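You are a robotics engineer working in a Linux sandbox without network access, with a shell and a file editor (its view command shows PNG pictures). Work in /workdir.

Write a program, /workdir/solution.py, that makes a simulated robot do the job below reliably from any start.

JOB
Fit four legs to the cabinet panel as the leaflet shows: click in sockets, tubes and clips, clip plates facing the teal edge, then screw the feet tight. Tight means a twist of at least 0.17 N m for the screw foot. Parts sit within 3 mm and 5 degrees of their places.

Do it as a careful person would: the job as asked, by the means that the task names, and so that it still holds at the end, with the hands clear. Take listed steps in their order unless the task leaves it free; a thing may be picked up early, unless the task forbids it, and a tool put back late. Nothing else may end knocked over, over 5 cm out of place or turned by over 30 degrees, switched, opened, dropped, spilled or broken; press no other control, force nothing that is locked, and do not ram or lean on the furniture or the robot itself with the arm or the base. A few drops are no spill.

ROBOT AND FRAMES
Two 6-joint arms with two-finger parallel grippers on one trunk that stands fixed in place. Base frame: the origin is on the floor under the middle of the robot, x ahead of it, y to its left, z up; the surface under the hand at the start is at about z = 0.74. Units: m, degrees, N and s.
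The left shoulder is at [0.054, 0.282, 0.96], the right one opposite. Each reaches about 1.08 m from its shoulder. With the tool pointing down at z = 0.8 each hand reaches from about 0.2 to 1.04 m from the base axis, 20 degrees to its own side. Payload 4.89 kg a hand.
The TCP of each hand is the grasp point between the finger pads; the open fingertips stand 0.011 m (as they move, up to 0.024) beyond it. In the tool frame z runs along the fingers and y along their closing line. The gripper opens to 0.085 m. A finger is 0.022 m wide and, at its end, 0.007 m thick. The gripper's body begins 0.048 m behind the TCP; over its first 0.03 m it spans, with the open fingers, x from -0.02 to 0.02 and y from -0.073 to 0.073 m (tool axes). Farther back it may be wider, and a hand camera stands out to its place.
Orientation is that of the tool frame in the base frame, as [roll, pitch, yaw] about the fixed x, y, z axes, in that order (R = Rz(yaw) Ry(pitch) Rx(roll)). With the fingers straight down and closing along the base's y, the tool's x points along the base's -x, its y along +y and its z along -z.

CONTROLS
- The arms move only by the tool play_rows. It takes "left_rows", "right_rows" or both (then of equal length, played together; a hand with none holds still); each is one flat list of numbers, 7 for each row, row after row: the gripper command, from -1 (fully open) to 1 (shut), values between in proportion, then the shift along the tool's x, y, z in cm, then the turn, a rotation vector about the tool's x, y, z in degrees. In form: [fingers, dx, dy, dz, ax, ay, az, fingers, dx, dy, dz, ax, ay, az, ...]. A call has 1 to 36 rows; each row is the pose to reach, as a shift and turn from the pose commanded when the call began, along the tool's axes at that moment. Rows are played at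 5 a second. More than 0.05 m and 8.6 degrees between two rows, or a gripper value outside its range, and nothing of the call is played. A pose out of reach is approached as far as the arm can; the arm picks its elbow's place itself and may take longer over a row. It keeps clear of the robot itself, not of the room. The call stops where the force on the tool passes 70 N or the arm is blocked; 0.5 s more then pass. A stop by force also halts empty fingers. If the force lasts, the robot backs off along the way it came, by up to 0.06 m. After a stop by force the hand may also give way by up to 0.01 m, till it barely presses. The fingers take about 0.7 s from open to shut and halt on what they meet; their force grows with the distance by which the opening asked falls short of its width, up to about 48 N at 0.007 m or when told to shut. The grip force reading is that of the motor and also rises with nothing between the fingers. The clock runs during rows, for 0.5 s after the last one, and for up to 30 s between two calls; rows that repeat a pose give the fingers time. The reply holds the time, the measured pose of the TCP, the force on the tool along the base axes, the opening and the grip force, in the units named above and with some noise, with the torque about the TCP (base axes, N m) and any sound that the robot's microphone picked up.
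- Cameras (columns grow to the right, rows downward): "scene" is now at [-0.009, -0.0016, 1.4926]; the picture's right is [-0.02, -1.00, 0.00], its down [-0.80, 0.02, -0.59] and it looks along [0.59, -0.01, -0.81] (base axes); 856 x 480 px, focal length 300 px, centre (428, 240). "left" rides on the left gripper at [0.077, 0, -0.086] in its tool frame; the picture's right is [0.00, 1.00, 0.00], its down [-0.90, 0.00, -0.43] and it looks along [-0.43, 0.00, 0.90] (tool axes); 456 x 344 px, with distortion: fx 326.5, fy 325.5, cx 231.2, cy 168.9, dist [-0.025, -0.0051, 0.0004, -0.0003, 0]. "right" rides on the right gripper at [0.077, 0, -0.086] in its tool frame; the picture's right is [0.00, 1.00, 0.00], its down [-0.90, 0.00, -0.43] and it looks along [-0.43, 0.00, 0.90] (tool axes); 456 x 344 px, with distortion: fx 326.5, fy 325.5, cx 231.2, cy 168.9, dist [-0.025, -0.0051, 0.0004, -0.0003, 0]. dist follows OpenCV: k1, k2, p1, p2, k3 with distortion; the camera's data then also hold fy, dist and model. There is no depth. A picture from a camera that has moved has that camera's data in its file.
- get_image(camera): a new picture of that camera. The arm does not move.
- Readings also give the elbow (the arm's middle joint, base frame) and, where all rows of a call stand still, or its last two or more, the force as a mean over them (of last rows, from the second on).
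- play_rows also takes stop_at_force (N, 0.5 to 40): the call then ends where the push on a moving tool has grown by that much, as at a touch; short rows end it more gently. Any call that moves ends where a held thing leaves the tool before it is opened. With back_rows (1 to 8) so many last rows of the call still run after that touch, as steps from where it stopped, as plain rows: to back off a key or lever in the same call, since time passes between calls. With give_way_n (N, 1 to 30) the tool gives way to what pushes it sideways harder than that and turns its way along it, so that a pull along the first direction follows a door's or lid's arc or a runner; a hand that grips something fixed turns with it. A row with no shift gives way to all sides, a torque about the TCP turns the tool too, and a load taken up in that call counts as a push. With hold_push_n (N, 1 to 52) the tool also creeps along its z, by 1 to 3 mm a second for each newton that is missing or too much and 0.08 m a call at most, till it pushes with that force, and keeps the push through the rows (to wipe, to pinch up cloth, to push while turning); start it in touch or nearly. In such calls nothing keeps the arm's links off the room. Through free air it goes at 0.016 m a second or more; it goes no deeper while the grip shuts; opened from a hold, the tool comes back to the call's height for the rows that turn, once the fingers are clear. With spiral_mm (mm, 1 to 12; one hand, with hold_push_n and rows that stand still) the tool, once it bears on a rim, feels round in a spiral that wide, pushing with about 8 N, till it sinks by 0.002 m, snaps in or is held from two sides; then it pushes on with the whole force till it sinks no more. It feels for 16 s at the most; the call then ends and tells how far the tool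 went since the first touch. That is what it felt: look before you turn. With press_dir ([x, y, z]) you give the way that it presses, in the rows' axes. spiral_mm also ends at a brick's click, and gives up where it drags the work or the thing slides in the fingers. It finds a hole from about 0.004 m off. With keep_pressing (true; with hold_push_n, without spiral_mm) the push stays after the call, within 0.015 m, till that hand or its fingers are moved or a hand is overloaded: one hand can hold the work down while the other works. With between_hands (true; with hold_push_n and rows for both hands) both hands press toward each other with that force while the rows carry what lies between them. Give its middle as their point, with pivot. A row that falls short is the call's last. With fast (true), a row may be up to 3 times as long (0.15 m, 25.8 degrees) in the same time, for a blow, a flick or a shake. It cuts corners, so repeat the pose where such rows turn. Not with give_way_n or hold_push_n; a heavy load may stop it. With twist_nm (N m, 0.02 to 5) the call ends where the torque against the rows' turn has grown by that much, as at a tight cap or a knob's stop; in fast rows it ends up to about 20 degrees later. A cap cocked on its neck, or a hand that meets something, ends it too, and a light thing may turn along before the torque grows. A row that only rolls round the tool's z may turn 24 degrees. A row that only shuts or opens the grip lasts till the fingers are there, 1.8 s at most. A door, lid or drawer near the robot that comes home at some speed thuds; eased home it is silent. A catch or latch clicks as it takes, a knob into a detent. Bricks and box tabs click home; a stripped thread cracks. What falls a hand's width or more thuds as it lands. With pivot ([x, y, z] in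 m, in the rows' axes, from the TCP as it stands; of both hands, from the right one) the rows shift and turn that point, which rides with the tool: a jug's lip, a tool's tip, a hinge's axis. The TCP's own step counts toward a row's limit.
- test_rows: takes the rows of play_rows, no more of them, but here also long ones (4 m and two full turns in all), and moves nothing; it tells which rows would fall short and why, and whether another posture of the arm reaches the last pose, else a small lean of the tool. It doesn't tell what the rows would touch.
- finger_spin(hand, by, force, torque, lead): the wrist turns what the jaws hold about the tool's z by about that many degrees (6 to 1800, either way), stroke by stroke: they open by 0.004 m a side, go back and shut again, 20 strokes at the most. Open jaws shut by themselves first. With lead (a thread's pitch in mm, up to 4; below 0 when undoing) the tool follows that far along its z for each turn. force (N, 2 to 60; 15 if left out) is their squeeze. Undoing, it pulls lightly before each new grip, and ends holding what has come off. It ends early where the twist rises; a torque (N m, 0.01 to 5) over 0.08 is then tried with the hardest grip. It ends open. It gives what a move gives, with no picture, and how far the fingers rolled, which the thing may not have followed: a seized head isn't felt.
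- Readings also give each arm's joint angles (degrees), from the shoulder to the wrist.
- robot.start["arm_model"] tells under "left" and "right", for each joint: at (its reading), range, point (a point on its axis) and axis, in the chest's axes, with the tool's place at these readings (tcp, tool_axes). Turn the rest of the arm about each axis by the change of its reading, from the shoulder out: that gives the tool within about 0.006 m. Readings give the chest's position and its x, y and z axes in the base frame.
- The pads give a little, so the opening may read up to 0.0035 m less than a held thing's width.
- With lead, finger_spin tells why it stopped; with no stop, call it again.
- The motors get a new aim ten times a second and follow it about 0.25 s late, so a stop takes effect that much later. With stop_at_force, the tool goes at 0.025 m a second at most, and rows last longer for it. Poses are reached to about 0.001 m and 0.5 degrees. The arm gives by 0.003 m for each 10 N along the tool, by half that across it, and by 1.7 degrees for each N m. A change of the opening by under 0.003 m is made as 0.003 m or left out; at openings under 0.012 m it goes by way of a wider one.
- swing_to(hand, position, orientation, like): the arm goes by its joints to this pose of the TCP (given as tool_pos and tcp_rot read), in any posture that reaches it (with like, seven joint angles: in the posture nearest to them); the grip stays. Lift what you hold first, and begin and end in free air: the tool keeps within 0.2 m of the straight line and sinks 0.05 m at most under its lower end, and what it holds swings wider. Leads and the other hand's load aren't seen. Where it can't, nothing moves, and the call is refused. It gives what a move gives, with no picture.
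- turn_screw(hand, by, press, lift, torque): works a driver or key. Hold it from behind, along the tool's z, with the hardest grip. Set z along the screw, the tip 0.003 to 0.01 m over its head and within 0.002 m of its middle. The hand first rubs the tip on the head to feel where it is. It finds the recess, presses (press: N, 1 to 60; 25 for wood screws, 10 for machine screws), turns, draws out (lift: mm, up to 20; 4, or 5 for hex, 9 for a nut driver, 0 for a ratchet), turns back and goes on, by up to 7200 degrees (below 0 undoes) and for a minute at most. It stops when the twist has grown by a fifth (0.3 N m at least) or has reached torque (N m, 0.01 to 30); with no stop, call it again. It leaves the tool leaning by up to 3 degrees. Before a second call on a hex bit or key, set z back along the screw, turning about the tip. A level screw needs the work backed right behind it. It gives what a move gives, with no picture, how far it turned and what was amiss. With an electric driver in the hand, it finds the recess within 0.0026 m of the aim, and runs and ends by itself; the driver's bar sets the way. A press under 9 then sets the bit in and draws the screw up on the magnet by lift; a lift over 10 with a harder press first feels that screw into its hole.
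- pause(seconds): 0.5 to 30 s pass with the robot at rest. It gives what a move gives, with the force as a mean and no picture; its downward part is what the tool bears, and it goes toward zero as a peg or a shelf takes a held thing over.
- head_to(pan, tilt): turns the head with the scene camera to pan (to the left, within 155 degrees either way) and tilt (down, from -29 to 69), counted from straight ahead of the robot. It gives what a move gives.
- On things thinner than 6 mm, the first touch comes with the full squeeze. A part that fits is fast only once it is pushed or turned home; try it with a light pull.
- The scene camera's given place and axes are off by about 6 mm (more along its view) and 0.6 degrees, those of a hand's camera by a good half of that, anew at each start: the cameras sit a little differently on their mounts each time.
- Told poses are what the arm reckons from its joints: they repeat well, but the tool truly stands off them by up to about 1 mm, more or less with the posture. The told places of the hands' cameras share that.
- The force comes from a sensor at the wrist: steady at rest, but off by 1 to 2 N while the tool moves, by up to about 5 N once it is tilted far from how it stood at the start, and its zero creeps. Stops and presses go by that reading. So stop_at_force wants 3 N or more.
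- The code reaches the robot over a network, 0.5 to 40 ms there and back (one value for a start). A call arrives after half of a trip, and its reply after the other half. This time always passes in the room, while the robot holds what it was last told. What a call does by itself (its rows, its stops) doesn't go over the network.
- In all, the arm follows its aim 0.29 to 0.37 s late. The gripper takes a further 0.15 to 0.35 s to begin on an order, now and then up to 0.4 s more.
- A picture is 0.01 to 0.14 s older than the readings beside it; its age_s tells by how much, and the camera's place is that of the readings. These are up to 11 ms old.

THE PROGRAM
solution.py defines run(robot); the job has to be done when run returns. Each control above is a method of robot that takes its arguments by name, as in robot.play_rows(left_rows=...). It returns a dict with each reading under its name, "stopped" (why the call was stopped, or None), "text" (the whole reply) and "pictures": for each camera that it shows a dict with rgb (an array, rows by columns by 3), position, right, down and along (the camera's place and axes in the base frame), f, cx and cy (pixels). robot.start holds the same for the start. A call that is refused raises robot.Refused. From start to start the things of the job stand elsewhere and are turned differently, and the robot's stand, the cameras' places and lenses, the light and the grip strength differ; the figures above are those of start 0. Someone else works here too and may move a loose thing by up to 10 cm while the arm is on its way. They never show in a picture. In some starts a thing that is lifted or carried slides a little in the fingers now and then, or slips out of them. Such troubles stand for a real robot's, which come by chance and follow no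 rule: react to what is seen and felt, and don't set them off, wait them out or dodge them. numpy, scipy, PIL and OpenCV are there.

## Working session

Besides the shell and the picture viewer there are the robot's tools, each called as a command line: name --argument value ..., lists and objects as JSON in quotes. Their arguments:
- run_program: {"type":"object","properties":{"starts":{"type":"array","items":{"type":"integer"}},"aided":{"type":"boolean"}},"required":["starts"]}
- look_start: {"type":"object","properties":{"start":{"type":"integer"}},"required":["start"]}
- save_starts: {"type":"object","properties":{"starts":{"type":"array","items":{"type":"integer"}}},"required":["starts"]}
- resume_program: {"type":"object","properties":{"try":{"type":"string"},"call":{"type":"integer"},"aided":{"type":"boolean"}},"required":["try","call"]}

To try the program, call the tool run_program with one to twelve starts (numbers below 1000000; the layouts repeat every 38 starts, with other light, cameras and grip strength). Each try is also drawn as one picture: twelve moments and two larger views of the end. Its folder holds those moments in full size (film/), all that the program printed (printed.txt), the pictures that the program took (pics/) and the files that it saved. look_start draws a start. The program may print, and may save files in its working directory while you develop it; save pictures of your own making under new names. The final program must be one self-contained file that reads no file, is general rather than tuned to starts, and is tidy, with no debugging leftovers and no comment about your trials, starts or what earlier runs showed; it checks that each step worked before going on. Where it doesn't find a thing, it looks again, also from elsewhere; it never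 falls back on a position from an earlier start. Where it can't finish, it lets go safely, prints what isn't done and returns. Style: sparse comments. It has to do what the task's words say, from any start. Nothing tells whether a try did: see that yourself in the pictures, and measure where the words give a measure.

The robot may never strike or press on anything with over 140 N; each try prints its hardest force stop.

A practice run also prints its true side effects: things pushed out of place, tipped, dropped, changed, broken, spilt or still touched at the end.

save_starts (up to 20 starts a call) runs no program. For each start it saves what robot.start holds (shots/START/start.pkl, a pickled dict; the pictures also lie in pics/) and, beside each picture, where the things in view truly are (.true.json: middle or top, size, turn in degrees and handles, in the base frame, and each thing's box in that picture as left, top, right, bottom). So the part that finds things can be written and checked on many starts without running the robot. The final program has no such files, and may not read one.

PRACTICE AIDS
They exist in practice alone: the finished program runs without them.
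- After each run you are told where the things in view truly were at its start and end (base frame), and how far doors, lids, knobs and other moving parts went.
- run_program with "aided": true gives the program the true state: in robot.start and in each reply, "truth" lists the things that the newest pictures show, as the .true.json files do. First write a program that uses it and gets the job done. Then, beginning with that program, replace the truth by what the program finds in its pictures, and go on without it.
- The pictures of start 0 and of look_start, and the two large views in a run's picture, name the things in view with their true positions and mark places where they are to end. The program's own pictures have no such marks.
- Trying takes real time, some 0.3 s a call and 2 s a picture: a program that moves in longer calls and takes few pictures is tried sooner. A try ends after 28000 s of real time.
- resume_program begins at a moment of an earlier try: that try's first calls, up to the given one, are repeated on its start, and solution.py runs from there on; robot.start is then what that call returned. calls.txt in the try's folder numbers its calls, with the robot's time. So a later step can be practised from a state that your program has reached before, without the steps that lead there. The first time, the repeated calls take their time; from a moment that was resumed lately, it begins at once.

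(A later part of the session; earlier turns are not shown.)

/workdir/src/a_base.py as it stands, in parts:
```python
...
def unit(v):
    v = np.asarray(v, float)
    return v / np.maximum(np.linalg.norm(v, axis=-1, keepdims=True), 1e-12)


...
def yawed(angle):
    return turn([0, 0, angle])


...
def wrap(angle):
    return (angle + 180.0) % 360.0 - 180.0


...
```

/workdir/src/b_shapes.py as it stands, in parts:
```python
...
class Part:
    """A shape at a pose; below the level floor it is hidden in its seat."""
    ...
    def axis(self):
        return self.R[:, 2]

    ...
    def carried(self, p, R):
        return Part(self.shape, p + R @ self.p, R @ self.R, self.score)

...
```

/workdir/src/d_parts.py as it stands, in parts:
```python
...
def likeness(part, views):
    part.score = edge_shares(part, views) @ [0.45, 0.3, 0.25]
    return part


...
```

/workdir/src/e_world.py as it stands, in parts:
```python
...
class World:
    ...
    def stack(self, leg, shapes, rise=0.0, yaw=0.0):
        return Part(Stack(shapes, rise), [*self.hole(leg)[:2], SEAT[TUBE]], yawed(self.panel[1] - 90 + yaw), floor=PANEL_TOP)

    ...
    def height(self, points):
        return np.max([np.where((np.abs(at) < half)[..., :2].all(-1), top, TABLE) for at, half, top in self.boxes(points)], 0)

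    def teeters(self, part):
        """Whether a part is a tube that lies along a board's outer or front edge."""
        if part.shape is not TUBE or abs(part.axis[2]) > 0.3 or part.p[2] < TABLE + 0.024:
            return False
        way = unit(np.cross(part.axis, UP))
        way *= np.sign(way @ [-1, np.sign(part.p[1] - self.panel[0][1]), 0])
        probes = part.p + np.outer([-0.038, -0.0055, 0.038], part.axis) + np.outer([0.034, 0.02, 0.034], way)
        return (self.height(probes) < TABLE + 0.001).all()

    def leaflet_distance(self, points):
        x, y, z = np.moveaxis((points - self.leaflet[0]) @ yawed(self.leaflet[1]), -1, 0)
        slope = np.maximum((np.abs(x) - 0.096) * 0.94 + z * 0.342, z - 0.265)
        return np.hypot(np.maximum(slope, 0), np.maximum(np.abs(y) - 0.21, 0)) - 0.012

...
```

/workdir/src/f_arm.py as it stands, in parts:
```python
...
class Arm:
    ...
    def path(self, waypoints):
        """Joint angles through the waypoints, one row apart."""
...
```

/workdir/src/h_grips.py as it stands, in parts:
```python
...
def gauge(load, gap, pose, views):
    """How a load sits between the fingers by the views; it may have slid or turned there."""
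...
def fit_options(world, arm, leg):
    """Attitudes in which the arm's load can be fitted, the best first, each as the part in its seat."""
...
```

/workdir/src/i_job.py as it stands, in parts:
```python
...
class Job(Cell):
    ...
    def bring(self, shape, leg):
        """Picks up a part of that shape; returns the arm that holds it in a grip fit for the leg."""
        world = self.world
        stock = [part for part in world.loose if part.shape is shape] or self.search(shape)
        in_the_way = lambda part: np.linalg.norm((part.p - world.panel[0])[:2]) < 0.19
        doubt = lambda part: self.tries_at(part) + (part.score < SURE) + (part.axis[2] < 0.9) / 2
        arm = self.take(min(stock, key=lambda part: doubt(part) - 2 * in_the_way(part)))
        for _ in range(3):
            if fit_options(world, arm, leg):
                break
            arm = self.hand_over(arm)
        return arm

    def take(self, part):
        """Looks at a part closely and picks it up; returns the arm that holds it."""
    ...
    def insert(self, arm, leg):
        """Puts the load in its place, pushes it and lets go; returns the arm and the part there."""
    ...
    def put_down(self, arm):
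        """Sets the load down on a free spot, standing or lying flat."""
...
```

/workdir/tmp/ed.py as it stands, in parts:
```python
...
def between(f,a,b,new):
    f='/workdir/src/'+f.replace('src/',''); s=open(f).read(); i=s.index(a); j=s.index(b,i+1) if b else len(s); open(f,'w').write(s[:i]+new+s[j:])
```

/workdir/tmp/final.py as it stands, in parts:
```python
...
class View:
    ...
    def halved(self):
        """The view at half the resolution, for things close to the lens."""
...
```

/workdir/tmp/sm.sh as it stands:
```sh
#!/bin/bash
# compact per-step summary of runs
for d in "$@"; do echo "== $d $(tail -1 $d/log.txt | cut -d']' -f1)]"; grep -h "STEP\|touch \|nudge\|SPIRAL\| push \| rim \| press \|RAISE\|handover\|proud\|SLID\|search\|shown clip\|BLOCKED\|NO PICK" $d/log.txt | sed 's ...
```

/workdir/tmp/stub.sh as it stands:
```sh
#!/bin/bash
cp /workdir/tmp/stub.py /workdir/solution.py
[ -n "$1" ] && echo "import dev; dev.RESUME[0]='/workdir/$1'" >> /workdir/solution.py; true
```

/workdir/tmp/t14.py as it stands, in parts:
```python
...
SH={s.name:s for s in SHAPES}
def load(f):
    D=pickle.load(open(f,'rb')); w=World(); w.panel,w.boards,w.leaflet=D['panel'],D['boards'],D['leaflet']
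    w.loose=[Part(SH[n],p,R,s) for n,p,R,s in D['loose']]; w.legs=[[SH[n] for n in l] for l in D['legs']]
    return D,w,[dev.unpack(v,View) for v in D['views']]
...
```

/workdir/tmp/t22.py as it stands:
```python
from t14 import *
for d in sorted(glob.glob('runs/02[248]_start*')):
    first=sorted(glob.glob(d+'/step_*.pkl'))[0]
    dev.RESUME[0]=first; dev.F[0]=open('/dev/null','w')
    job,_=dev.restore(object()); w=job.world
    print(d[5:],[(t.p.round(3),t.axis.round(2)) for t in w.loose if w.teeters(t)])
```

run_program --starts '[5,17,18,19,21,22,23,24]' --aided true

```text
start 5: the program ran to its end; ended at 1322 s after 704 calls; force stops 0; side effects: none; picture: runs/033_start5/film.png
truly, at the start (base frame, m): cabinet bottom panel middle [0.496, 0.094, 0.749], turned 14.0 degrees; leg socket middle [0.357, 0.507, 0.759], turned -3.0 degrees; leg tube middle [0.624, 0.537, 0.77], turned -171.0 degrees; screw foot middle [0.665, 0.363, 0.773], turned 54.0 degrees; plinth clip middle [0.544, 0.514, 0.761], turned 44.0 degrees; leg socket middle [0.396, -0.174, 0.771], turned 92.0 degrees; leg tube middle [0.634, -0.421, 0.759], turned 71.0 degrees; screw foot middle [0.579, -0.368, 0.757], turned 84.0 degrees; plinth clip middle [0.541, -0.291, 0.761], turned -87.0 degrees; leg socket middle [0.459, 0.476, 0.773], turned -93.0 degrees; leg tube middle [0.544, 0.422, 0.77], turned 104.0 degrees; screw foot middle [0.628, 0.466, 0.775], turned -93.0 degrees; leg socket middle [0.429, -0.39, 0.766], turned 90.0 degrees; leg tube middle [0.514, -0.188, 0.77], turned 67.0 degrees; screw foot middle [0.742, -0.24, 0.761], turned -143.0 degrees; parts board middle [0.523, -0.217, 0.758], turned -87.0 degrees
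truly, at the end (base frame, m): cabinet bottom panel middle [0.498, 0.095, 0.749], turned 14.0 degrees; leg socket middle [0.378, 0.143, 0.765], turned 1.0 degrees; leg tube middle [0.582, 0.194, 0.801], turned 169.0 degrees; screw foot middle [0.412, 0.003, 0.838], turned 64.0 degrees; plinth clip middle [0.618, 0.047, 0.806], turned 14.0 degrees; leg socket middle [0.616, 0.053, 0.765], turned 59.0 degrees; leg tube middle [0.616, 0.053, 0.801], turned 150.0 degrees; screw foot middle [0.378, 0.143, 0.838], turned -129.0 degrees; plinth clip middle [0.414, -0.003, 0.806], turned 15.0 degrees; leg socket middle [0.412, 0.003, 0.765], turned -95.0 degrees; leg tube middle [0.378, 0.143, 0.801], turned 103.0 degrees; screw foot middle [0.616, 0.053, 0.838], turned -128.0 degrees; leg socket middle [0.582, 0.194, 0.765], turned 117.0 degrees; leg tube middle [0.412, 0.003, 0.801], turned 164.0 degrees; screw foot middle [0.582, 0.194, 0.838], turned 105.0 degrees
All four legs are fitted and their feet are tight.

start 17: the program ran to its end; ended at 1256 s after 670 calls; force stops 0; side effects: none; picture: runs/033_start17/film.png
truly, at the start (base frame, m): cabinet bottom panel middle [0.49, -0.048, 0.749], turned 90.0 degrees; leg socket middle [0.472, 0.167, 0.771], turned 173.0 degrees; leg tube middle [0.407, 0.491, 0.759], turned -55.0 degrees; screw foot middle [0.633, 0.414, 0.757], turned 134.0 degrees; plinth clip middle [0.525, 0.362, 0.761], turned 3.0 degrees; leg socket middle [0.383, -0.358, 0.771], turned 153.0 degrees; leg tube middle [0.484, -0.256, 0.769], turned 23.0 degrees; screw foot middle [0.659, -0.315, 0.773], turned -10.0 degrees; plinth clip middle [0.516, -0.424, 0.761], turned -7.0 degrees; leg socket middle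 [0.442, 0.33, 0.773], turned -96.0 degrees; leg tube middle [0.517, 0.27, 0.77], turned 19.0 degrees; screw foot middle [0.611, 0.314, 0.775], turned -96.0 degrees; leg socket middle [0.436, -0.529, 0.766], turned -180.0 degrees; leg tube middle [0.555, -0.419, 0.77], turned 170.0 degrees; screw foot middle [0.652, -0.574, 0.761], turned 168.0 degrees; parts board middle [0.514, -0.371, 0.758], turned -91.0 degrees
truly, at the end (base frame, m): cabinet bottom panel middle [0.489, -0.049, 0.749], turned 90.0 degrees; leg socket middle [0.557, 0.056, 0.765], turned -153.0 degrees; leg tube middle [0.413, -0.155, 0.801], turned -120.0 degrees; screw foot middle [0.413, -0.155, 0.838], turned -4.0 degrees; plinth clip middle [0.564, -0.153, 0.806], turned 91.0 degrees; leg socket middle [0.412, 0.055, 0.765], turned 158.0 degrees; leg tube middle [0.558, -0.153, 0.801], turned -112.0 degrees; screw foot middle [0.558, -0.153, 0.838], turned 12.0 degrees; plinth clip middle [0.563, 0.056, 0.806], turned 90.0 degrees; leg socket middle [0.558, -0.153, 0.765], turned -85.0 degrees; leg tube middle [0.412, 0.055, 0.801], turned -1.0 degrees; screw foot middle [0.557, 0.056, 0.838], turned -89.0 degrees; leg socket middle [0.413, -0.155, 0.765], turned -78.0 degrees; leg tube middle [0.557, 0.056, 0.801], turned -134.0 degrees; screw foot middle [0.412, 0.055, 0.838], turned 41.0 degrees
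All four legs are fitted and their feet are tight.

start 18: the program ran to its end; ended at 1250 s after 662 calls; force stops 0; side effects: none; picture: runs/033_start18/film.png
truly, at the start (base frame, m): cabinet bottom panel middle [0.541, -0.119, 0.749], turned -88.0 degrees; leg socket middle [0.421, 0.116, 0.771], turned -177.0 degrees; leg tube middle [0.576, 0.151, 0.77], turned -2.0 degrees; screw foot middle [0.69, 0.358, 0.761], turned 100.0 degrees; plinth clip middle [0.514, 0.331, 0.761], turned -2.0 degrees; leg socket middle [0.37, -0.345, 0.759], turned -21.0 degrees; leg tube middle [0.552, -0.288, 0.771], turned -64.0 degrees; screw foot middle [0.777, -0.402, 0.761], turned -11.0 degrees; plinth clip middle [0.536, -0.479, 0.761], turned 75.0 degrees; leg socket middle [0.45, 0.292, 0.773], turned -90.0 degrees; leg tube middle [0.576, 0.249, 0.77], turned 5.0 degrees; screw foot middle [0.657, 0.215, 0.774], turned -6.0 degrees; leg socket middle [0.455, -0.47, 0.773], turned -90.0 degrees; leg tube middle [0.559, -0.41, 0.77], turned -75.0 degrees; screw foot middle [0.617, -0.533, 0.774], turned -77.0 degrees; parts board middle [0.52, 0.242, 0.758], turned -90.0 degrees
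truly, at the end (base frame, m): cabinet bottom panel middle [0.543, -0.126, 0.749], turned -87.0 degrees; leg socket middle [0.48, -0.234, 0.765], turned -158.0 degrees; leg tube middle [0.469, -0.024, 0.801], turned 89.0 degrees; screw foot middle [0.469, -0.024, 0.838], turned 36.0 degrees; plinth clip middle [0.464, -0.025, 0.806], turned -87.0 degrees; leg socket middle [0.614, -0.017, 0.765], turned -42.0 degrees; leg tube middle [0.614, -0.017, 0.801], turned -123.0 degrees; screw foot middle [0.614, -0.017, 0.838], turned 2.0 degrees; plinth clip middle [0.474, -0.234, 0.806], turned -87.0 degrees; leg socket middle [0.469, -0.024, 0.765], turned -100.0 degrees; leg tube middle [0.624, -0.227, 0.801], turned 30.0 degrees; screw foot middle [0.624, -0.227, 0.838], turned 34.0 degrees; leg socket middle [0.624, -0.227, 0.765], turned -89.0 degrees; leg tube middle [0.48, -0.234, 0.801], turned -58.0 degrees; screw foot middle [0.48, -0.234, 0.838], turned -2.0 degrees
All four legs are fitted and their feet are tight.

start 19: the program ran to its end; ended at 1318 s after 757 calls; force stops 0; side effects: none; picture: runs/033_start19/film.png
truly, at the start (base frame, m): cabinet bottom panel middle [0.439, 0.015, 0.749], turned 90.0 degrees; leg socket middle [0.388, 0.241, 0.771], turned 95.0 degrees; leg tube middle [0.622, 0.201, 0.77], turned 10.0 degrees; screw foot middle [0.751, 0.277, 0.761], turned 94.0 degrees; plinth clip middle [0.555, 0.426, 0.761], turned 45.0 degrees; leg socket middle [0.504, -0.195, 0.771], turned 39.0 degrees; leg tube middle [0.347, -0.403, 0.758], turned -161.0 degrees; screw foot middle [0.625, -0.27, 0.775], turned -90.0 degrees; plinth clip middle [0.539, -0.395, 0.761], turned -90.0 degrees; leg socket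 middle [0.456, 0.385, 0.773], turned -92.0 degrees; leg tube middle [0.539, 0.317, 0.79], turned -92.0 degrees; screw foot middle [0.626, 0.379, 0.775], turned -92.0 degrees; leg socket middle [0.455, -0.37, 0.773], turned -90.0 degrees; leg tube middle [0.556, -0.337, 0.77], turned 154.0 degrees; screw foot middle [0.63, -0.44, 0.773], turned -79.0 degrees; parts board middle [0.524, 0.333, 0.758], turned -92.0 degrees
truly, at the end (base frame, m): cabinet bottom panel middle [0.439, 0.015, 0.749], turned 90.0 degrees; leg socket middle [0.509, 0.119, 0.765], turned 104.0 degrees; leg tube middle [0.362, -0.09, 0.801], turned -145.0 degrees; screw foot middle [0.362, -0.09, 0.838], turned 60.0 degrees; plinth clip middle [0.513, -0.091, 0.806], turned 86.0 degrees; leg socket middle [0.362, -0.09, 0.765], turned 42.0 degrees; leg tube middle [0.509, 0.119, 0.801], turned -168.0 degrees; screw foot middle [0.507, -0.091, 0.838], turned -71.0 degrees; plinth clip middle [0.515, 0.119, 0.806], turned 89.0 degrees; leg socket middle [0.507, -0.091, 0.765], turned -103.0 degrees; leg tube middle [0.507, -0.091, 0.801], turned -138.0 degrees; screw foot middle [0.509, 0.119, 0.838], turned -123.0 degrees; leg socket middle [0.364, 0.12, 0.765], turned -86.0 degrees; leg tube middle [0.364, 0.12, 0.801], turned -12.0 degrees; screw foot middle [0.364, 0.12, 0.838], turned 47.0 degrees
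All four legs are fitted and their feet are tight.

start 21: the program ran to its end; ended at 1108 s after 615 calls; force stops 0; side effects: none; picture: runs/033_start21/film.png
truly, at the start (base frame, m): cabinet bottom panel middle [0.542, 0.005, 0.749], turned -91.0 degrees; leg socket middle [0.496, 0.275, 0.773], turned -92.0 degrees; leg tube middle [0.401, 0.205, 0.763], turned -136.0 degrees; screw foot middle [0.666, 0.269, 0.775], turned -92.0 degrees; plinth clip middle [0.585, 0.397, 0.761], turned -92.0 degrees; leg socket middle [0.579, -0.219, 0.771], turned 67.0 degrees; leg tube middle [0.66, -0.194, 0.77], turned -169.0 degrees; screw foot middle [0.515, -0.473, 0.761], turned -126.0 degrees; plinth clip middle [0.593, -0.397, 0.761], turned -89.0 degrees; leg socket middle [0.5, 0.375, 0.773], turned -92.0 degrees; leg tube middle [0.593, 0.328, 0.77], turned 22.0 degrees; screw foot middle [0.667, 0.437, 0.773], turned 161.0 degrees; leg socket middle [0.508, -0.374, 0.773], turned -89.0 degrees; leg tube middle [0.599, -0.324, 0.77], turned 92.0 degrees; screw foot middle [0.678, -0.37, 0.775], turned -89.0 degrees; parts board middle [0.577, -0.322, 0.758], turned -89.0 degrees
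truly, at the end (base frame, m): cabinet bottom panel middle [0.542, 0.005, 0.749], turned -91.0 degrees; leg socket middle [0.476, 0.112, 0.765], turned -103.0 degrees; leg tube middle [0.476, 0.112, 0.801], turned 125.0 degrees; screw foot middle [0.476, 0.112, 0.838], turned -84.0 degrees; plinth clip middle [0.465, -0.098, 0.806], turned -92.0 degrees; leg socket middle [0.616, -0.101, 0.765], turned 66.0 degrees; leg tube middle [0.471, -0.098, 0.801], turned -121.0 degrees; screw foot middle [0.471, -0.098, 0.838], turned -87.0 degrees; plinth clip middle [0.47, 0.112, 0.806], turned -91.0 degrees; leg socket middle [0.621, 0.109, 0.765], turned -102.0 degrees; leg tube middle [0.621, 0.109, 0.801], turned 112.0 degrees; screw foot middle [0.621, 0.109, 0.838], turned 157.0 degrees; leg socket middle [0.471, -0.098, 0.765], turned -77.0 degrees; leg tube middle [0.616, -0.101, 0.801], turned -120.0 degrees; screw foot middle [0.616, -0.101, 0.838], turned -66.0 degrees
All four legs are fitted and their feet are tight.

start 22: the program ran to its end; ended at 1221 s after 716 calls; force stops 0; side effects: none; picture: runs/033_start22/film.png
truly, at the start (base frame, m): cabinet bottom panel middle [0.438, -0.047, 0.749], turned -93.0 degrees; leg socket middle [0.432, 0.195, 0.771], turned -2.0 degrees; leg tube middle [0.245, 0.217, 0.758], turned -180.0 degrees; screw foot middle [0.368, 0.398, 0.773], turned -4.0 degrees; plinth clip middle [0.435, 0.352, 0.761], turned -91.0 degrees; leg socket middle [0.249, -0.395, 0.759], turned 172.0 degrees; leg tube middle [0.292, -0.289, 0.77], turned -94.0 degrees; screw foot middle [0.399, -0.26, 0.773], turned -28.0 degrees; plinth clip middle [0.422, -0.443, 0.761], turned -91.0 degrees; leg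 socket middle [0.35, 0.328, 0.773], turned -91.0 degrees; leg tube middle [0.434, 0.262, 0.79], turned -91.0 degrees; screw foot middle [0.52, 0.326, 0.775], turned -91.0 degrees; leg socket middle [0.339, -0.416, 0.773], turned -91.0 degrees; leg tube middle [0.425, -0.353, 0.79], turned -91.0 degrees; screw foot middle [0.508, -0.42, 0.775], turned -91.0 degrees; parts board middle [0.41, -0.367, 0.758], turned -91.0 degrees
truly, at the end (base frame, m): cabinet bottom panel middle [0.437, -0.046, 0.749], turned -93.0 degrees; leg socket middle [0.363, -0.147, 0.765], turned -14.0 degrees; leg tube middle [0.519, 0.054, 0.801], turned 60.0 degrees; screw foot middle [0.363, -0.147, 0.838], turned -24.0 degrees; plinth clip middle [0.369, 0.063, 0.806], turned -93.0 degrees; leg socket middle [0.519, 0.054, 0.765], turned -81.0 degrees; leg tube middle [0.507, -0.155, 0.801], turned -105.0 degrees; screw foot middle [0.507, -0.155, 0.838], turned -37.0 degrees; plinth clip middle [0.357, -0.147, 0.806], turned -94.0 degrees; leg socket middle [0.375, 0.063, 0.765], turned -105.0 degrees; leg tube middle [0.375, 0.063, 0.801], turned -134.0 degrees; screw foot middle [0.375, 0.063, 0.838], turned -93.0 degrees; leg socket middle [0.507, -0.155, 0.765], turned -84.0 degrees; leg tube middle [0.363, -0.147, 0.801], turned -33.0 degrees; screw foot middle [0.519, 0.054, 0.838], turned -71.0 degrees
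All four legs are fitted and their feet are tight.

start 23: the program ran to its end; ended at 1247 s after 673 calls; force stops 0; side effects: none; picture: runs/033_start23/film.png
truly, at the start (base frame, m): cabinet bottom panel middle [0.338, -0.057, 0.749], turned 93.0 degrees; leg socket middle [0.298, 0.224, 0.771], turned 113.0 degrees; leg tube middle [0.528, 0.106, 0.757], turned -87.0 degrees; screw foot middle [0.427, 0.229, 0.773], turned -64.0 degrees; plinth clip middle [0.356, 0.374, 0.761], turned 87.0 degrees; leg socket middle [0.288, -0.319, 0.771], turned 117.0 degrees; leg tube middle [0.459, -0.271, 0.77], turned -103.0 degrees; screw foot middle [0.496, -0.182, 0.761], turned 95.0 degrees; plinth clip middle [0.437, -0.481, 0.761], turned -87.0 degrees; leg socket middle [0.353, 0.305, 0.773], turned -87.0 degrees; leg tube middle [0.444, 0.305, 0.77], turned 124.0 degrees; screw foot middle [0.495, 0.472, 0.761], turned -10.0 degrees; leg socket middle [0.358, -0.424, 0.773], turned -89.0 degrees; leg tube middle [0.462, -0.366, 0.77], turned 160.0 degrees; screw foot middle [0.528, -0.422, 0.775], turned -89.0 degrees; parts board middle [0.427, -0.373, 0.758], turned -89.0 degrees
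truly, at the end (base frame, m): cabinet bottom panel middle [0.336, -0.061, 0.749], turned 93.0 degrees; leg socket middle [0.399, 0.047, 0.765], turned 132.0 degrees; leg tube middle [0.41, -0.162, 0.801], turned 131.0 degrees; screw foot middle [0.399, 0.047, 0.838], turned -79.0 degrees; plinth clip middle [0.405, 0.047, 0.806], turned 92.0 degrees; leg socket middle [0.266, -0.17, 0.765], turned 117.0 degrees; leg tube middle [0.266, -0.17, 0.801], turned -125.0 degrees; screw foot middle [0.266, -0.17, 0.838], turned -62.0 degrees; plinth clip middle [0.416, -0.162, 0.806], turned 93.0 degrees; leg socket middle [0.41, -0.162, 0.765], turned -102.0 degrees; leg tube middle [0.254, 0.039, 0.801], turned 134.0 degrees; screw foot middle [0.254, 0.039, 0.838], turned 51.0 degrees; leg socket middle [0.254, 0.039, 0.765], turned -69.0 degrees; leg tube middle [0.399, 0.047, 0.801], turned -147.0 degrees; screw foot middle [0.41, -0.162, 0.838], turned -73.0 degrees
All four legs are fitted and their feet are tight.

start 24: the program ran to its end; ended at 1112 s after 612 calls; force stops 0; side effects: none; picture: runs/033_start24/film.png
truly, at the start (base frame, m): cabinet bottom panel middle [0.475, 0.05, 0.749], turned -90.0 degrees; leg socket middle [0.356, 0.342, 0.771], turned -25.0 degrees; leg tube middle [0.393, 0.22, 0.758], turned -89.0 degrees; screw foot middle [0.575, 0.254, 0.773], turned -105.0 degrees; plinth clip middle [0.492, 0.456, 0.761], turned -94.0 degrees; leg socket middle [0.322, -0.158, 0.759], turned 25.0 degrees; leg tube middle [0.506, -0.136, 0.766], turned 48.0 degrees; screw foot middle [0.453, -0.419, 0.761], turned 15.0 degrees; plinth clip middle [0.489, -0.345, 0.761], turned -90.0 degrees; leg socket middle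 [0.407, 0.437, 0.773], turned -94.0 degrees; leg tube middle [0.487, 0.366, 0.79], turned -94.0 degrees; screw foot middle [0.576, 0.425, 0.775], turned -94.0 degrees; leg socket middle [0.405, -0.32, 0.773], turned -90.0 degrees; leg tube middle [0.49, -0.255, 0.79], turned -90.0 degrees; screw foot middle [0.575, -0.32, 0.775], turned -90.0 degrees; parts board middle [0.473, 0.382, 0.758], turned -94.0 degrees
truly, at the end (base frame, m): cabinet bottom panel middle [0.477, 0.05, 0.749], turned -90.0 degrees; leg socket middle [0.552, 0.156, 0.765], turned -59.0 degrees; leg tube middle [0.408, -0.055, 0.801], turned -180.0 degrees; screw foot middle [0.407, 0.155, 0.838], turned -124.0 degrees; plinth clip middle [0.403, -0.055, 0.806], turned -90.0 degrees; leg socket middle [0.553, -0.054, 0.765], turned -12.0 degrees; leg tube middle [0.407, 0.155, 0.801], turned 161.0 degrees; screw foot middle [0.408, -0.055, 0.838], turned 70.0 degrees; plinth clip middle [0.401, 0.155, 0.806], turned -89.0 degrees; leg socket middle [0.407, 0.155, 0.765], turned -96.0 degrees; leg tube middle [0.553, -0.054, 0.801], turned -135.0 degrees; screw foot middle [0.552, 0.156, 0.838], turned -98.0 degrees; leg socket middle [0.408, -0.055, 0.765], turned -83.0 degrees; leg tube middle [0.552, 0.156, 0.801], turned -90.0 degrees; screw foot middle [0.553, -0.054, 0.838], turned -44.0 degrees
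All four legs are fitted and their feet are tight.
```

```bash
cd /workdir; tmp/sm.sh runs/033_start*; grep -h "SECURE\|put down" runs/033*/log.txt | cut -c1-200; grep -n "STEP clip" -A22 runs/033_start19/log.txt | cut -c1-230 | grep -v "^[0-9]*-\[[0-9 ]*\]      " | head -40
```

```text
== runs/033_start17 [668 1250]
|s0: *|s1: *|s2: *|s3: sl H *|t0: sl H *|t1: H *|t2: H *|t3: S sl H *|c0: P30* y0.1|c1: P30* y0.3|f0: -0.2|f1: -0.3|f2: H -0.4|f3: -0.3
== runs/033_start18 [660 1244]
|s0: *|s1: *|s2: *|s3: *|t0: <tube isn't seen where it lay> H *|t1: H *|t2: H *|t3: H *|c0: P30* y-0.4|c1: P30* y0.7|f0: -0.3|f1: n -0.6|f2: sl -0.2|f3: H -0.3
== runs/033_start19 [755 1313]
|s0: *|s1: *|s2: n *|s3: *|t0: *|t1: <tube isn't seen where it lay> <tube isn't where it lay> H *|t2: <tube isn't seen where it lay> H *|t3: S S S S S S S S S S H *|c0: sl n P30 P42* y-3.3|c1: * y-0.4|f0: -1.0|f1: -0.5|f2: -0.7|f3: H -0.6
== runs/033_start21 [613 1102]
|s0: n *|s1: *|s2: n *|s3: *|t0: H *|t1: H *|t2: H *|t3: H *|c0: * y-0.0|c1: * y-0.2|f0: -0.1|f1: -0.4|f2: -0.4|f3: -0.6
== runs/033_start22 [714 1215]
|s0: *|s1: *|s2: *|s3: P30*|t0: *|t1: *|t2: H *|t3: S <tube slipped out of the left hand> sl H *|c0: <fingers don't get hold of the clip> P30* y0.1|c1: * y-0.4|f0: -0.3|f1: -0.2|f2: -0.3|f3: -0.1
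== runs/033_start23 [671 1241]
|s0: n *|s1: n *|s2: n *|s3: *|t0: H *|t1: H *|t2: H *|t3: H sl *|c0: P30* y0.4|c1: P30* y-1.5|f0: -0.4|f1: -0.5|f2: H -0.3|f3: H -0.7
== runs/033_start24 [610 1106]
|s0: *|s1: *|s2: *|s3: n P30*|t0: H *|t1: H H sl *|t2: *|t3: *|c0: * y0.3|c1: n P30* y-0.6|f0: -0.2|f1: -1.1|f2: -1.2|f3: 0.0
== runs/033_start5 [702 1316]
|s0: *|s1: n *|s2: sl H *|s3: S P30*|t0: H *|t1: H sl *|t2: H *|t3: H *|c0: P30* y1.2|c1: P30* y0.1|f0: -0.5|f1: -0.7|f2: H -0.7|f3: n -0.3
[52 72] SECURE tube [624. 537. 770.] tilt 91 score 0.10 | tube err [-0.1 -0.1  0.4] tilt 90
[72 129] put down tube [760. 427. 758.] tilt 90 score 0.08 [ 0.001 -0.    -0.001] 0.045
242:[454 698] STEP clip 0
243-[460 704] stock [0.552 0.43  0.76 ] 1.9s
246-[462 710] pick left clip [551. 429. 761.] tilt 0 score 0.13 | clip err [-0.1 -0.7 -0.3] tilt 0 cost 2.567 lean 0.0 w 0.053 tilt 0.002
247-[463 710]    fresh clip [551. 429. 761.] tilt 2 score 0.16 | clip err [ 0.1 -0.5  0.1] tilt 0 there 0.128
248-[466 716]    gap 0.039 [-0.2  0.   0.3]
249-[471 722]    held left 1 clip [549. -93. 875.] tilt 0 score 0.76 | clip err [ 1.6 -0.1 -1.5] tilt 2 SLID shift [-2.1 -0.   1. ] turn [-0.   0.1  3.7] true shift [-0.5 -0.3 -0.6]
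250-[471 722] aim left 0 [0.592 0.979]
251-[474 728]    call stopped in row 6 (left hand): the force on the tool changed by as much as was asked; the commanded pose now li []
252-[474 728]    touch [ 0.856  0.378 -6.05 ] [ 0.3  0.2 -0.4] True
253-[476 732]    nudge [  0.656   0.078 -18.95 ] [ 2.6 -0.1  0.9]
254-[478 737]    push 20 [ 0.602  0.188 -0.756] [ 0.2 -0.2  0.2] False
255-[482 744]    call stopped in row 8 (left hand): the force on the tool changed by as much as was asked; the commanded pose now li []
256-[482 744]    rim [-0.304 -0.398  0.519] [-0.5  0.1  1.3] 0.0336
257-[484 749]    call stopped in row 6 (left hand): the held thing left the tool; the commanded pose is now the measured one []
258-[484 749]    press 30 [-0.604  0.102  0.819] [-0.5  0.   0.2] False
259-[485 752]    call  ['heard: snap']
260-[486 754]    call stopped in row 6 (left hand): the held thing left the tool; the commanded pose is now the measured one []
261-[486 754]    press 42 [-0.404 -0.398 -0.481] [-0.4  0.4  0. ] True
262-[492 760] legs [0, 1, 2, 3] [0.081 0.079 0.156 0.145] [-1.372 -0.237  0.   ] -0.074
263-[495 762] legs [0, 1, 2, 3] [0.174 0.219 0.064 0.309] [-0.009 -0.14   0.   ] 0.012
264-[495 762]    shown clip 0 0.797 bare 0.0 [-0.094 -0.156] yaw -3.262
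265:[495 762] STEP clip 1
266-[503 778] stock [ 0.545 -0.395  0.76 ] 3.2s
269-[505 785] pick right clip [ 545. -395.  760.] tilt 1 score 0.19 | clip err [ 0.2  0.3 -0.5] tilt 0 cost 2.033 lean 0.0 w 0.064 tilt 0.901
270-[506 785]    fresh clip [ 545. -395.  760.] tilt 1 score 0.19 | clip err [ 0.3  0.3 -0.5] tilt 0 there 0.123
271-[509 791]    gap 0.05 [-0.1  0.1  0.4]
272-[515 800]    held right 1 clip [508. 159. 879.] tilt 0 score 0.71 | clip err [0.  0.1 0. ] tilt 1  shift [-0.5  0.  -0.3] turn [-0.   0.   0.1] true shift [-0.4  0.  -0.2]
273-[515 800] aim right 1 [-0.724  1.615]
274-[518 808]    call stopped in row 18 (right hand): the force on the tool changed by as much as was asked; the commanded pose now  []
275-[518 808]    touch [  0.682   0.342 -40.758] [ 0.1 -0.3  1.6] True
276-[519 811]    call  ['heard: snap']
277-[520 813]    push 20 [ 0.639  0.14  -0.175] [ 2.7 -0.3  2.6] True
278-[525 819] legs [0, 1, 2, 3] [0.035 0.076 0.081 0.155] [0.186 0.711 0.   ] 0.077
279-[528 821] legs [0, 1, 2, 3] [0.1   0.107 0.095 0.088] [0.126 0.04  0.   ] -0.01
280-[528 821]    shown clip 1 0.807 bare 0.0 [-0.019  0.102] yaw -0.421
281-[528 821] STEP foot 0
282-[534 832] stock [ 0.624 -0.27   0.775] 3.4s
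284-[536 837] pick right foot [ 625. -270.  775.] tilt 0 score 0.19 | foot err [ 0.   0.3 -0.4] tilt 0 cost 0.865 lean 0.0 w 0.065 tilt 0.001
285-[537 837]    fresh foot [ 625. -270.  775.] tilt 0 score 0.22 | foot err [ 0.   0.5 -0.5] tilt 0 there 0.187
286-[540 843]    gap 0.052 [-0.1  0.   0.1]
```

```bash
cd /workdir && cat > tmp/t26.py <<'EOF'
from t14 import *
hd=lambda R:wrap(np.degrees(np.arctan2(R[1,0],R[0,0]))+90)
for f in sorted(sum((glob.glob(a) for a in sys.argv[1:]),[])):
    D=pickle.load(open(f,'rb'))
    if D['old'][0][0]!='clip' or not D['truth'] or D['gap']>0.045: continue
    D,w,V=load(f)
    n,p,R,_=D['old'][0]
    old=Part(SH[n],p,R); V=[V[0].halved()]+V[1:]; P=D['pose']
    t=min(D['truth'],key=lambda t:np.linalg.norm(t['centre']-D['best'][0][1]))
    g=gauge(old,D['gap'],P,V)
    e=lambda l:(hd(l.carried(*P).R)-t['yaw']+90)%180-90
    print(f[5:],len(V),'plate',old.R[:2,0].round(1),'old %.1f new %.1f'%(e(old),e(g)),'sc %.2f'%g.score,'tilt',t['tilt'],[round(likeness(Part(CLIP,g.p,g.R@yawed(a-e(g))).carried(*P),V).score,2) for a in (-6,-3,0,3,6)])
EOF
python tmp/t26.py 'runs/02[2478]*/held*.pkl' 'runs/033*/held*.pkl'
```

```text
022_start0/held_0371.pkl 1 plate [-1. -0.] old 0.7 new 0.5 sc 0.74 tilt 0 [np.float64(0.6), np.float64(0.65), np.float64(0.73), np.float64(0.69), np.float64(0.61)]
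022_start0/held_0409.pkl 1 plate [-1. -0.] old 3.7 new 0.2 sc 0.74 tilt 2 [np.float64(0.64), np.float64(0.7), np.float64(0.74), np.float64(0.68), np.float64(0.59)]
022_start13/held_0349.pkl 1 plate [-1. -0.] old -0.3 new 0.1 sc 0.72 tilt 1 [np.float64(0.57), np.float64(0.63), np.float64(0.72), np.float64(0.67), np.float64(0.59)]
022_start13/held_0386.pkl 1 plate [ 1. -0.] old 0.7 new 1.5 sc 0.81 tilt 0 [np.float64(0.58), np.float64(0.62), np.float64(0.79), np.float64(0.79), np.float64(0.61)]
022_start20/held_0355.pkl 1 plate [-1.  0.] old 0.0 new 2.0 sc 0.68 tilt 1 [np.float64(0.58), np.float64(0.6), np.float64(0.67), np.float64(0.66), np.float64(0.61)]
022_start20/held_0386.pkl 1 plate [ 1. -0.] old 0.2 new -0.4 sc 0.80 tilt 1 [np.float64(0.61), np.float64(0.77), np.float64(0.8), np.float64(0.69), np.float64(0.59)]
022_start6/held_0382.pkl 1 plate [ 1. -0.] old 0.4 new 0.5 sc 0.79 tilt 0 [np.float64(0.62), np.float64(0.67), np.float64(0.79), np.float64(0.75), np.float64(0.59)]
022_start6/held_0447.pkl 1 plate [-1.  0.] old 0.5 new 0.6 sc 0.76 tilt 0 [np.float64(0.57), np.float64(0.66), np.float64(0.77), np.float64(0.71), np.float64(0.6)]
024_start1/held_0352.pkl 1 plate [ 1. -0.] old -0.3 new 0.1 sc 0.80 tilt 0 [np.float64(0.62), np.float64(0.7), np.float64(0.8), np.float64(0.76), np.float64(0.6)]
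024_start1/held_0383.pkl 1 plate [1. 0.] old 0.4 new -0.1 sc 0.80 tilt 0 [np.float64(0.6), np.float64(0.77), np.float64(0.8), np.float64(0.69), np.float64(0.62)]
024_start2/held_0416.pkl 1 plate [1. 0.] old -0.4 new -0.9 sc 0.77 tilt 1 [np.float64(0.6), np.float64(0.75), np.float64(0.76), np.float64(0.64), np.float64(0.58)]
024_start2/held_0454.pkl 1 plate [1. 0.] old 1.1 new 0.5 sc 0.72 tilt 4 [np.float64(0.53), np.float64(0.63), np.float64(0.73), np.float64(0.67), np.float64(0.58)]
024_start3/held_0401.pkl 1 plate [1. 0.] old -0.1 new -0.3 sc 0.80 tilt 1 [np.float64(0.59), np.float64(0.73), np.float64(0.8), np.float64(0.73), np.float64(0.59)]
024_start3/held_0439.pkl 1 plate [ 1.  -0.3] old -1.1 new -1.0 sc 0.76 tilt 1 [np.float64(0.59), np.float64(0.75), np.float64(0.76), np.float64(0.64), np.float64(0.57)]
024_start4/held_0451.pkl 1 plate [-1. -0.] old 0.6 new 0.5 sc 0.76 tilt 1 [np.float64(0.63), np.float64(0.68), np.float64(0.76), np.float64(0.72), np.float64(0.63)]
024_start4/held_0488.pkl 1 plate [ 1. -0.] old 8.8 new 0.7 sc 0.80 tilt 2 [np.float64(0.59), np.float64(0.72), np.float64(0.8), np.float64(0.77), np.float64(0.59)]
024_start7/held_0549.pkl 1 plate [1. 0.] old -1.0 new -1.1 sc 0.78 tilt 0 [np.float64(0.63), np.float64(0.77), np.float64(0.78), np.float64(0.64), np.float64(0.58)]
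024_start8/held_0346.pkl 1 plate [-1.   0.3] old -0.1 new -0.2 sc 0.75 tilt 1 [np.float64(0.65), np.float64(0.73), np.float64(0.75), np.float64(0.7), np.float64(0.65)]
024_start8/held_0383.pkl 1 plate [1. 0.] old 0.2 new -0.0 sc 0.73 tilt 1 [np.float64(0.57), np.float64(0.65), np.float64(0.73), np.float64(0.67), np.float64(0.57)]
024_start9/held_0369.pkl 1 plate [ 1. -0.] old -1.0 new -1.0 sc 0.78 tilt 0 [np.float64(0.61), np.float64(0.76), np.float64(0.78), np.float64(0.66), np.float64(0.59)]
024_start9/held_0406.pkl 1 plate [1. 0.] old 0.5 new 0.8 sc 0.80 tilt 1 [np.float64(0.61), np.float64(0.68), np.float64(0.8), np.float64(0.76), np.float64(0.6)]
028_start10/held_0393.pkl 1 plate [1. 0.] old 0.4 new 0.3 sc 0.79 tilt 1 [np.float64(0.59), np.float64(0.7), np.float64(0.79), np.float64(0.72), np.float64(0.61)]
028_start11/held_0404.pkl 1 plate [-1. -0.] old 0.0 new -0.1 sc 0.74 tilt 1 [np.float64(0.6), np.float64(0.66), np.float64(0.74), np.float64(0.66), np.float64(0.6)]
028_start11/held_0452.pkl 1 plate [1. 0.] old -0.7 new -0.5 sc 0.77 tilt 0 [np.float64(0.6), np.float64(0.73), np.float64(0.78), np.float64(0.69), np.float64(0.61)]
028_start12/held_0406.pkl 1 plate [1. 0.] old 1.0 new -0.9 sc 0.80 tilt 0 [np.float64(0.56), np.float64(0.7), np.float64(0.79), np.float64(0.69), np.float64(0.6)]
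028_start14/held_0415.pkl 1 plate [ 1. -0.] old 0.5 new 0.7 sc 0.81 tilt 0 [np.float64(0.6), np.float64(0.68), np.float64(0.81), np.float64(0.75), np.float64(0.63)]
028_start16/held_0346.pkl 1 plate [0.9 0.3] old 0.1 new 0.0 sc 0.77 tilt 0 [np.float64(0.64), np.float64(0.72), np.float64(0.77), np.float64(0.71), np.float64(0.64)]
028_start16/held_0386.pkl 1 plate [ 1. -0.] old -6.2 new -1.5 sc 0.79 tilt 1 [np.float64(0.63), np.float64(0.77), np.float64(0.78), np.float64(0.68), np.float64(0.59)]
033_start19/held_0471.pkl 1 plate [-1.  0.] old 4.5 new 0.8 sc 0.76 tilt 2 [np.float64(0.66), np.float64(0.68), np.float64(0.76), np.float64(0.68), np.float64(0.59)]
```

```bash
cd /workdir && grep -n "STEP tube 1" -A130 runs/033_start19/log.txt | cut -c1-150 | grep "tube\|search\|RAISE\|heard: thud" | grep -v "held\|shown\|sight" | sed 's/^[0-9]*[-:]//' | head -50; echo; grep -B8 -A8 "get hold" runs/033_start22/log.txt | cut -c1-190
```

```text
[202 311] STEP tube 1
[211 321] RAISE the tube isn't seen where it lay
[227 345]      tube [ 557. -334.  770.] tilt 90 score 0.09 | tube err [ 0.4  0.3 -0.1] tilt 90
[229 356] pick right tube [ 557. -334.  770.] tilt 90 score 0.09 | tube err [ 0.4  0.3 -0.1] tilt 90 cost 2.592 lean 90.0 w 0.044 tilt 0.415
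[230 356]    fresh tube [ 557. -334.  770.] tilt 90 score -0.10 there -0.375
[230 356] RAISE the tube isn't where it lay
[238 364]      tube [ 347. -403.  758.] tilt 85 score 0.19 | tube err [-0.1  0.  -0.4] tilt 84
[240 371] pick right tube [ 347. -403.  758.] tilt 85 score 0.19 | tube err [-0.1  0.  -0.4] tilt 84 cost 6.002 lean 90.0 w 0.044 tilt 5.486
[241 371]    fresh tube [ 347. -403.  758.] tilt 84 score 0.21 | tube err [-0.4  0.1  0.4] tilt 84 there 0.201
[275 426] STEP tube 2
[283 437]      tube [ 524. -294.  770.] tilt 84 score 0.12 | tube err [-0.5 -0.1 -1. ] tilt 84
[286 444]      tube [ 524. -294.  770.] tilt 84 score 0.15 | tube err [-0.5 -0.2 -1.2] tilt 84
[286 444] RAISE the tube isn't seen where it lay
[294 461]      tube [ 524. -294.  771.] tilt 84 score 0.11 | tube err [-0.3  0.  -0.4] tilt 84
[300 468]      tube [ 524. -294.  770.] tilt 84 score 0.09 | tube err [-0.2 -0.1 -0.7] tilt 84
[302 477] pick right tube [ 524. -294.  770.] tilt 84 score 0.09 | tube err [-0.2 -0.1 -0.7] tilt 84 cost 3.166 lean 90.0 w 0.038 tilt 5.734
[303 477]    fresh tube [ 524. -294.  771.] tilt 84 score 0.06 | tube err [-0.2 -0.  -0.4] tilt 84 there 0.028
[337 533] STEP tube 3
[337 533] search tube [ 0.557 -0.334  0.76 ]
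[345 543] search tube [ 0.656 -0.425  0.76 ]
[351 550] search tube [ 0.456 -0.425  0.76 ]
[357 558] search tube [ 0.656 -0.205  0.76 ]
[363 567] search tube [ 0.456 -0.205  0.76 ]
[369 577] search tube [ 0.29  -0.425  0.76 ]
[382 587] search tube [ 0.29  -0.205  0.76 ]
[395 598] search tube [ 0.656 -0.645  0.76 ]
[401 611] search tube [ 0.456 -0.645  0.76 ]
[407 620] search tube [0.656 0.015 0.76 ]
[413 630]      tube [691. -17. 757.] tilt 90 score 0.15 | tube err [-0.6  0.2 -1.4] tilt 90
[419 640]      tube [691. -16. 758.] tilt 91 score 0.20 | tube err [-0.6  0.5  0.4] tilt 90
[421 644] pick right tube [691. -16. 758.] tilt 91 score 0.20 | tube err [-0.6  0.5  0.4] tilt 90 cost 4.828 lean 75.0 w 0.044 tilt 21.52
[422 644]    fresh tube [691. -17. 758.] tilt 90 score 0.19 | tube err [-0.7  0.4 -0.2] tilt 90 there 0.114

[413 589]    shown tube 3 0.765 bare 0.641 [-0.028 -0.015] yaw 0.218
[413 589] STEP clip 0
[419 596] stock [ 0.428 -0.443  0.76 ] 2.0s
[419 596]      foot [ 509. -420.  775.] tilt 1 score 0.19 | foot err [ 0.6  0.4 -0.2] tilt 0
[419 596]      clip [ 428. -443.  761.] tilt 1 score 0.19 | clip err [ 0.4 -0.   0.4] tilt 0
[421 601] pick right clip [ 428. -443.  761.] tilt 1 score 0.19 | clip err [ 0.4 -0.   0.4] tilt 0 cost 2.317 lean 0.0 w 0.053 tilt 1.042
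[422 601]    fresh clip [ 428. -443.  761.] tilt 1 score 0.19 | clip err [ 0.5 -0.   0.3] tilt 0 there 0.131
[425 607]    gap 0.0 [-1.  -0.6 -0.9]
[427 611] RAISE the fingers don't get hold of the clip
[435 619] stock [ 0.428 -0.443  0.76 ] 6.9s
[435 619]      foot [ 399. -259.  773.] tilt 0 score 0.08 | foot err [ 0.4  0.6 -0.3] tilt 0
[435 619]      foot [ 509. -419.  774.] tilt 1 score 0.22 | foot err [ 0.5  1.3 -1.4] tilt 0
[435 619]      clip [ 414. -351.  759.] tilt 0 score 0.08 | clip err [-0.5  1.1 -2.1] tilt 0
[443 632] stock [0.441 0.352 0.76 ] 7.2s
[443 632]      foot [520. 327. 775.] tilt 1 score 0.20 | foot err [ 0.5  0.6 -0. ] tilt 0
[443 632]      clip [441. 353. 761.] tilt 0 score 0.16 | clip err [ 0.1  0.8 -0.3] tilt 0
[443 632]      foot [368. 399. 773.] tilt 2 score 0.19 | foot err [0.3 0.7 0.3] tilt 0
```

```bash
cd /workdir && python - <<'EOF'
import sys; sys.path.insert(0,'tmp'); from ed import *
between('e_world.py','    def teeters(self, part):','    def leaflet_distance','''    def teeters(self, part):
        """Whether a part is a tube that lies along a board's edge."""
        if part.shape is not TUBE or abs(part.axis[2]) > 0.3 or part.p[2] < TABLE + 0.024:
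            return False
        along = part.p + np.outer([-0.038, -0.0055, 0.038], part.axis)
        aside = np.outer([0.034, 0.02, 0.034], unit(np.cross(part.axis, UP)))
        return (self.height(np.stack([along + aside, along - aside])) < TABLE + 0.001).all(1).any()

''')
sub('i_job.py','''        for _ in range(3):
            if fit_options(world, arm, leg):
                break
''','''        if shape is CLIP and arm.gap < 0.045:  # Held by its ring alone, a clip may turn in the fingers.
            self.put_down(arm)
            arm = self.take(world.loose[-1])
        for _ in range(3):
            if fit_options(world, arm, leg):
                break
''')
EOF
python tmp/t22.py | grep -c array; tmp/stub.sh
```

```text
6
```

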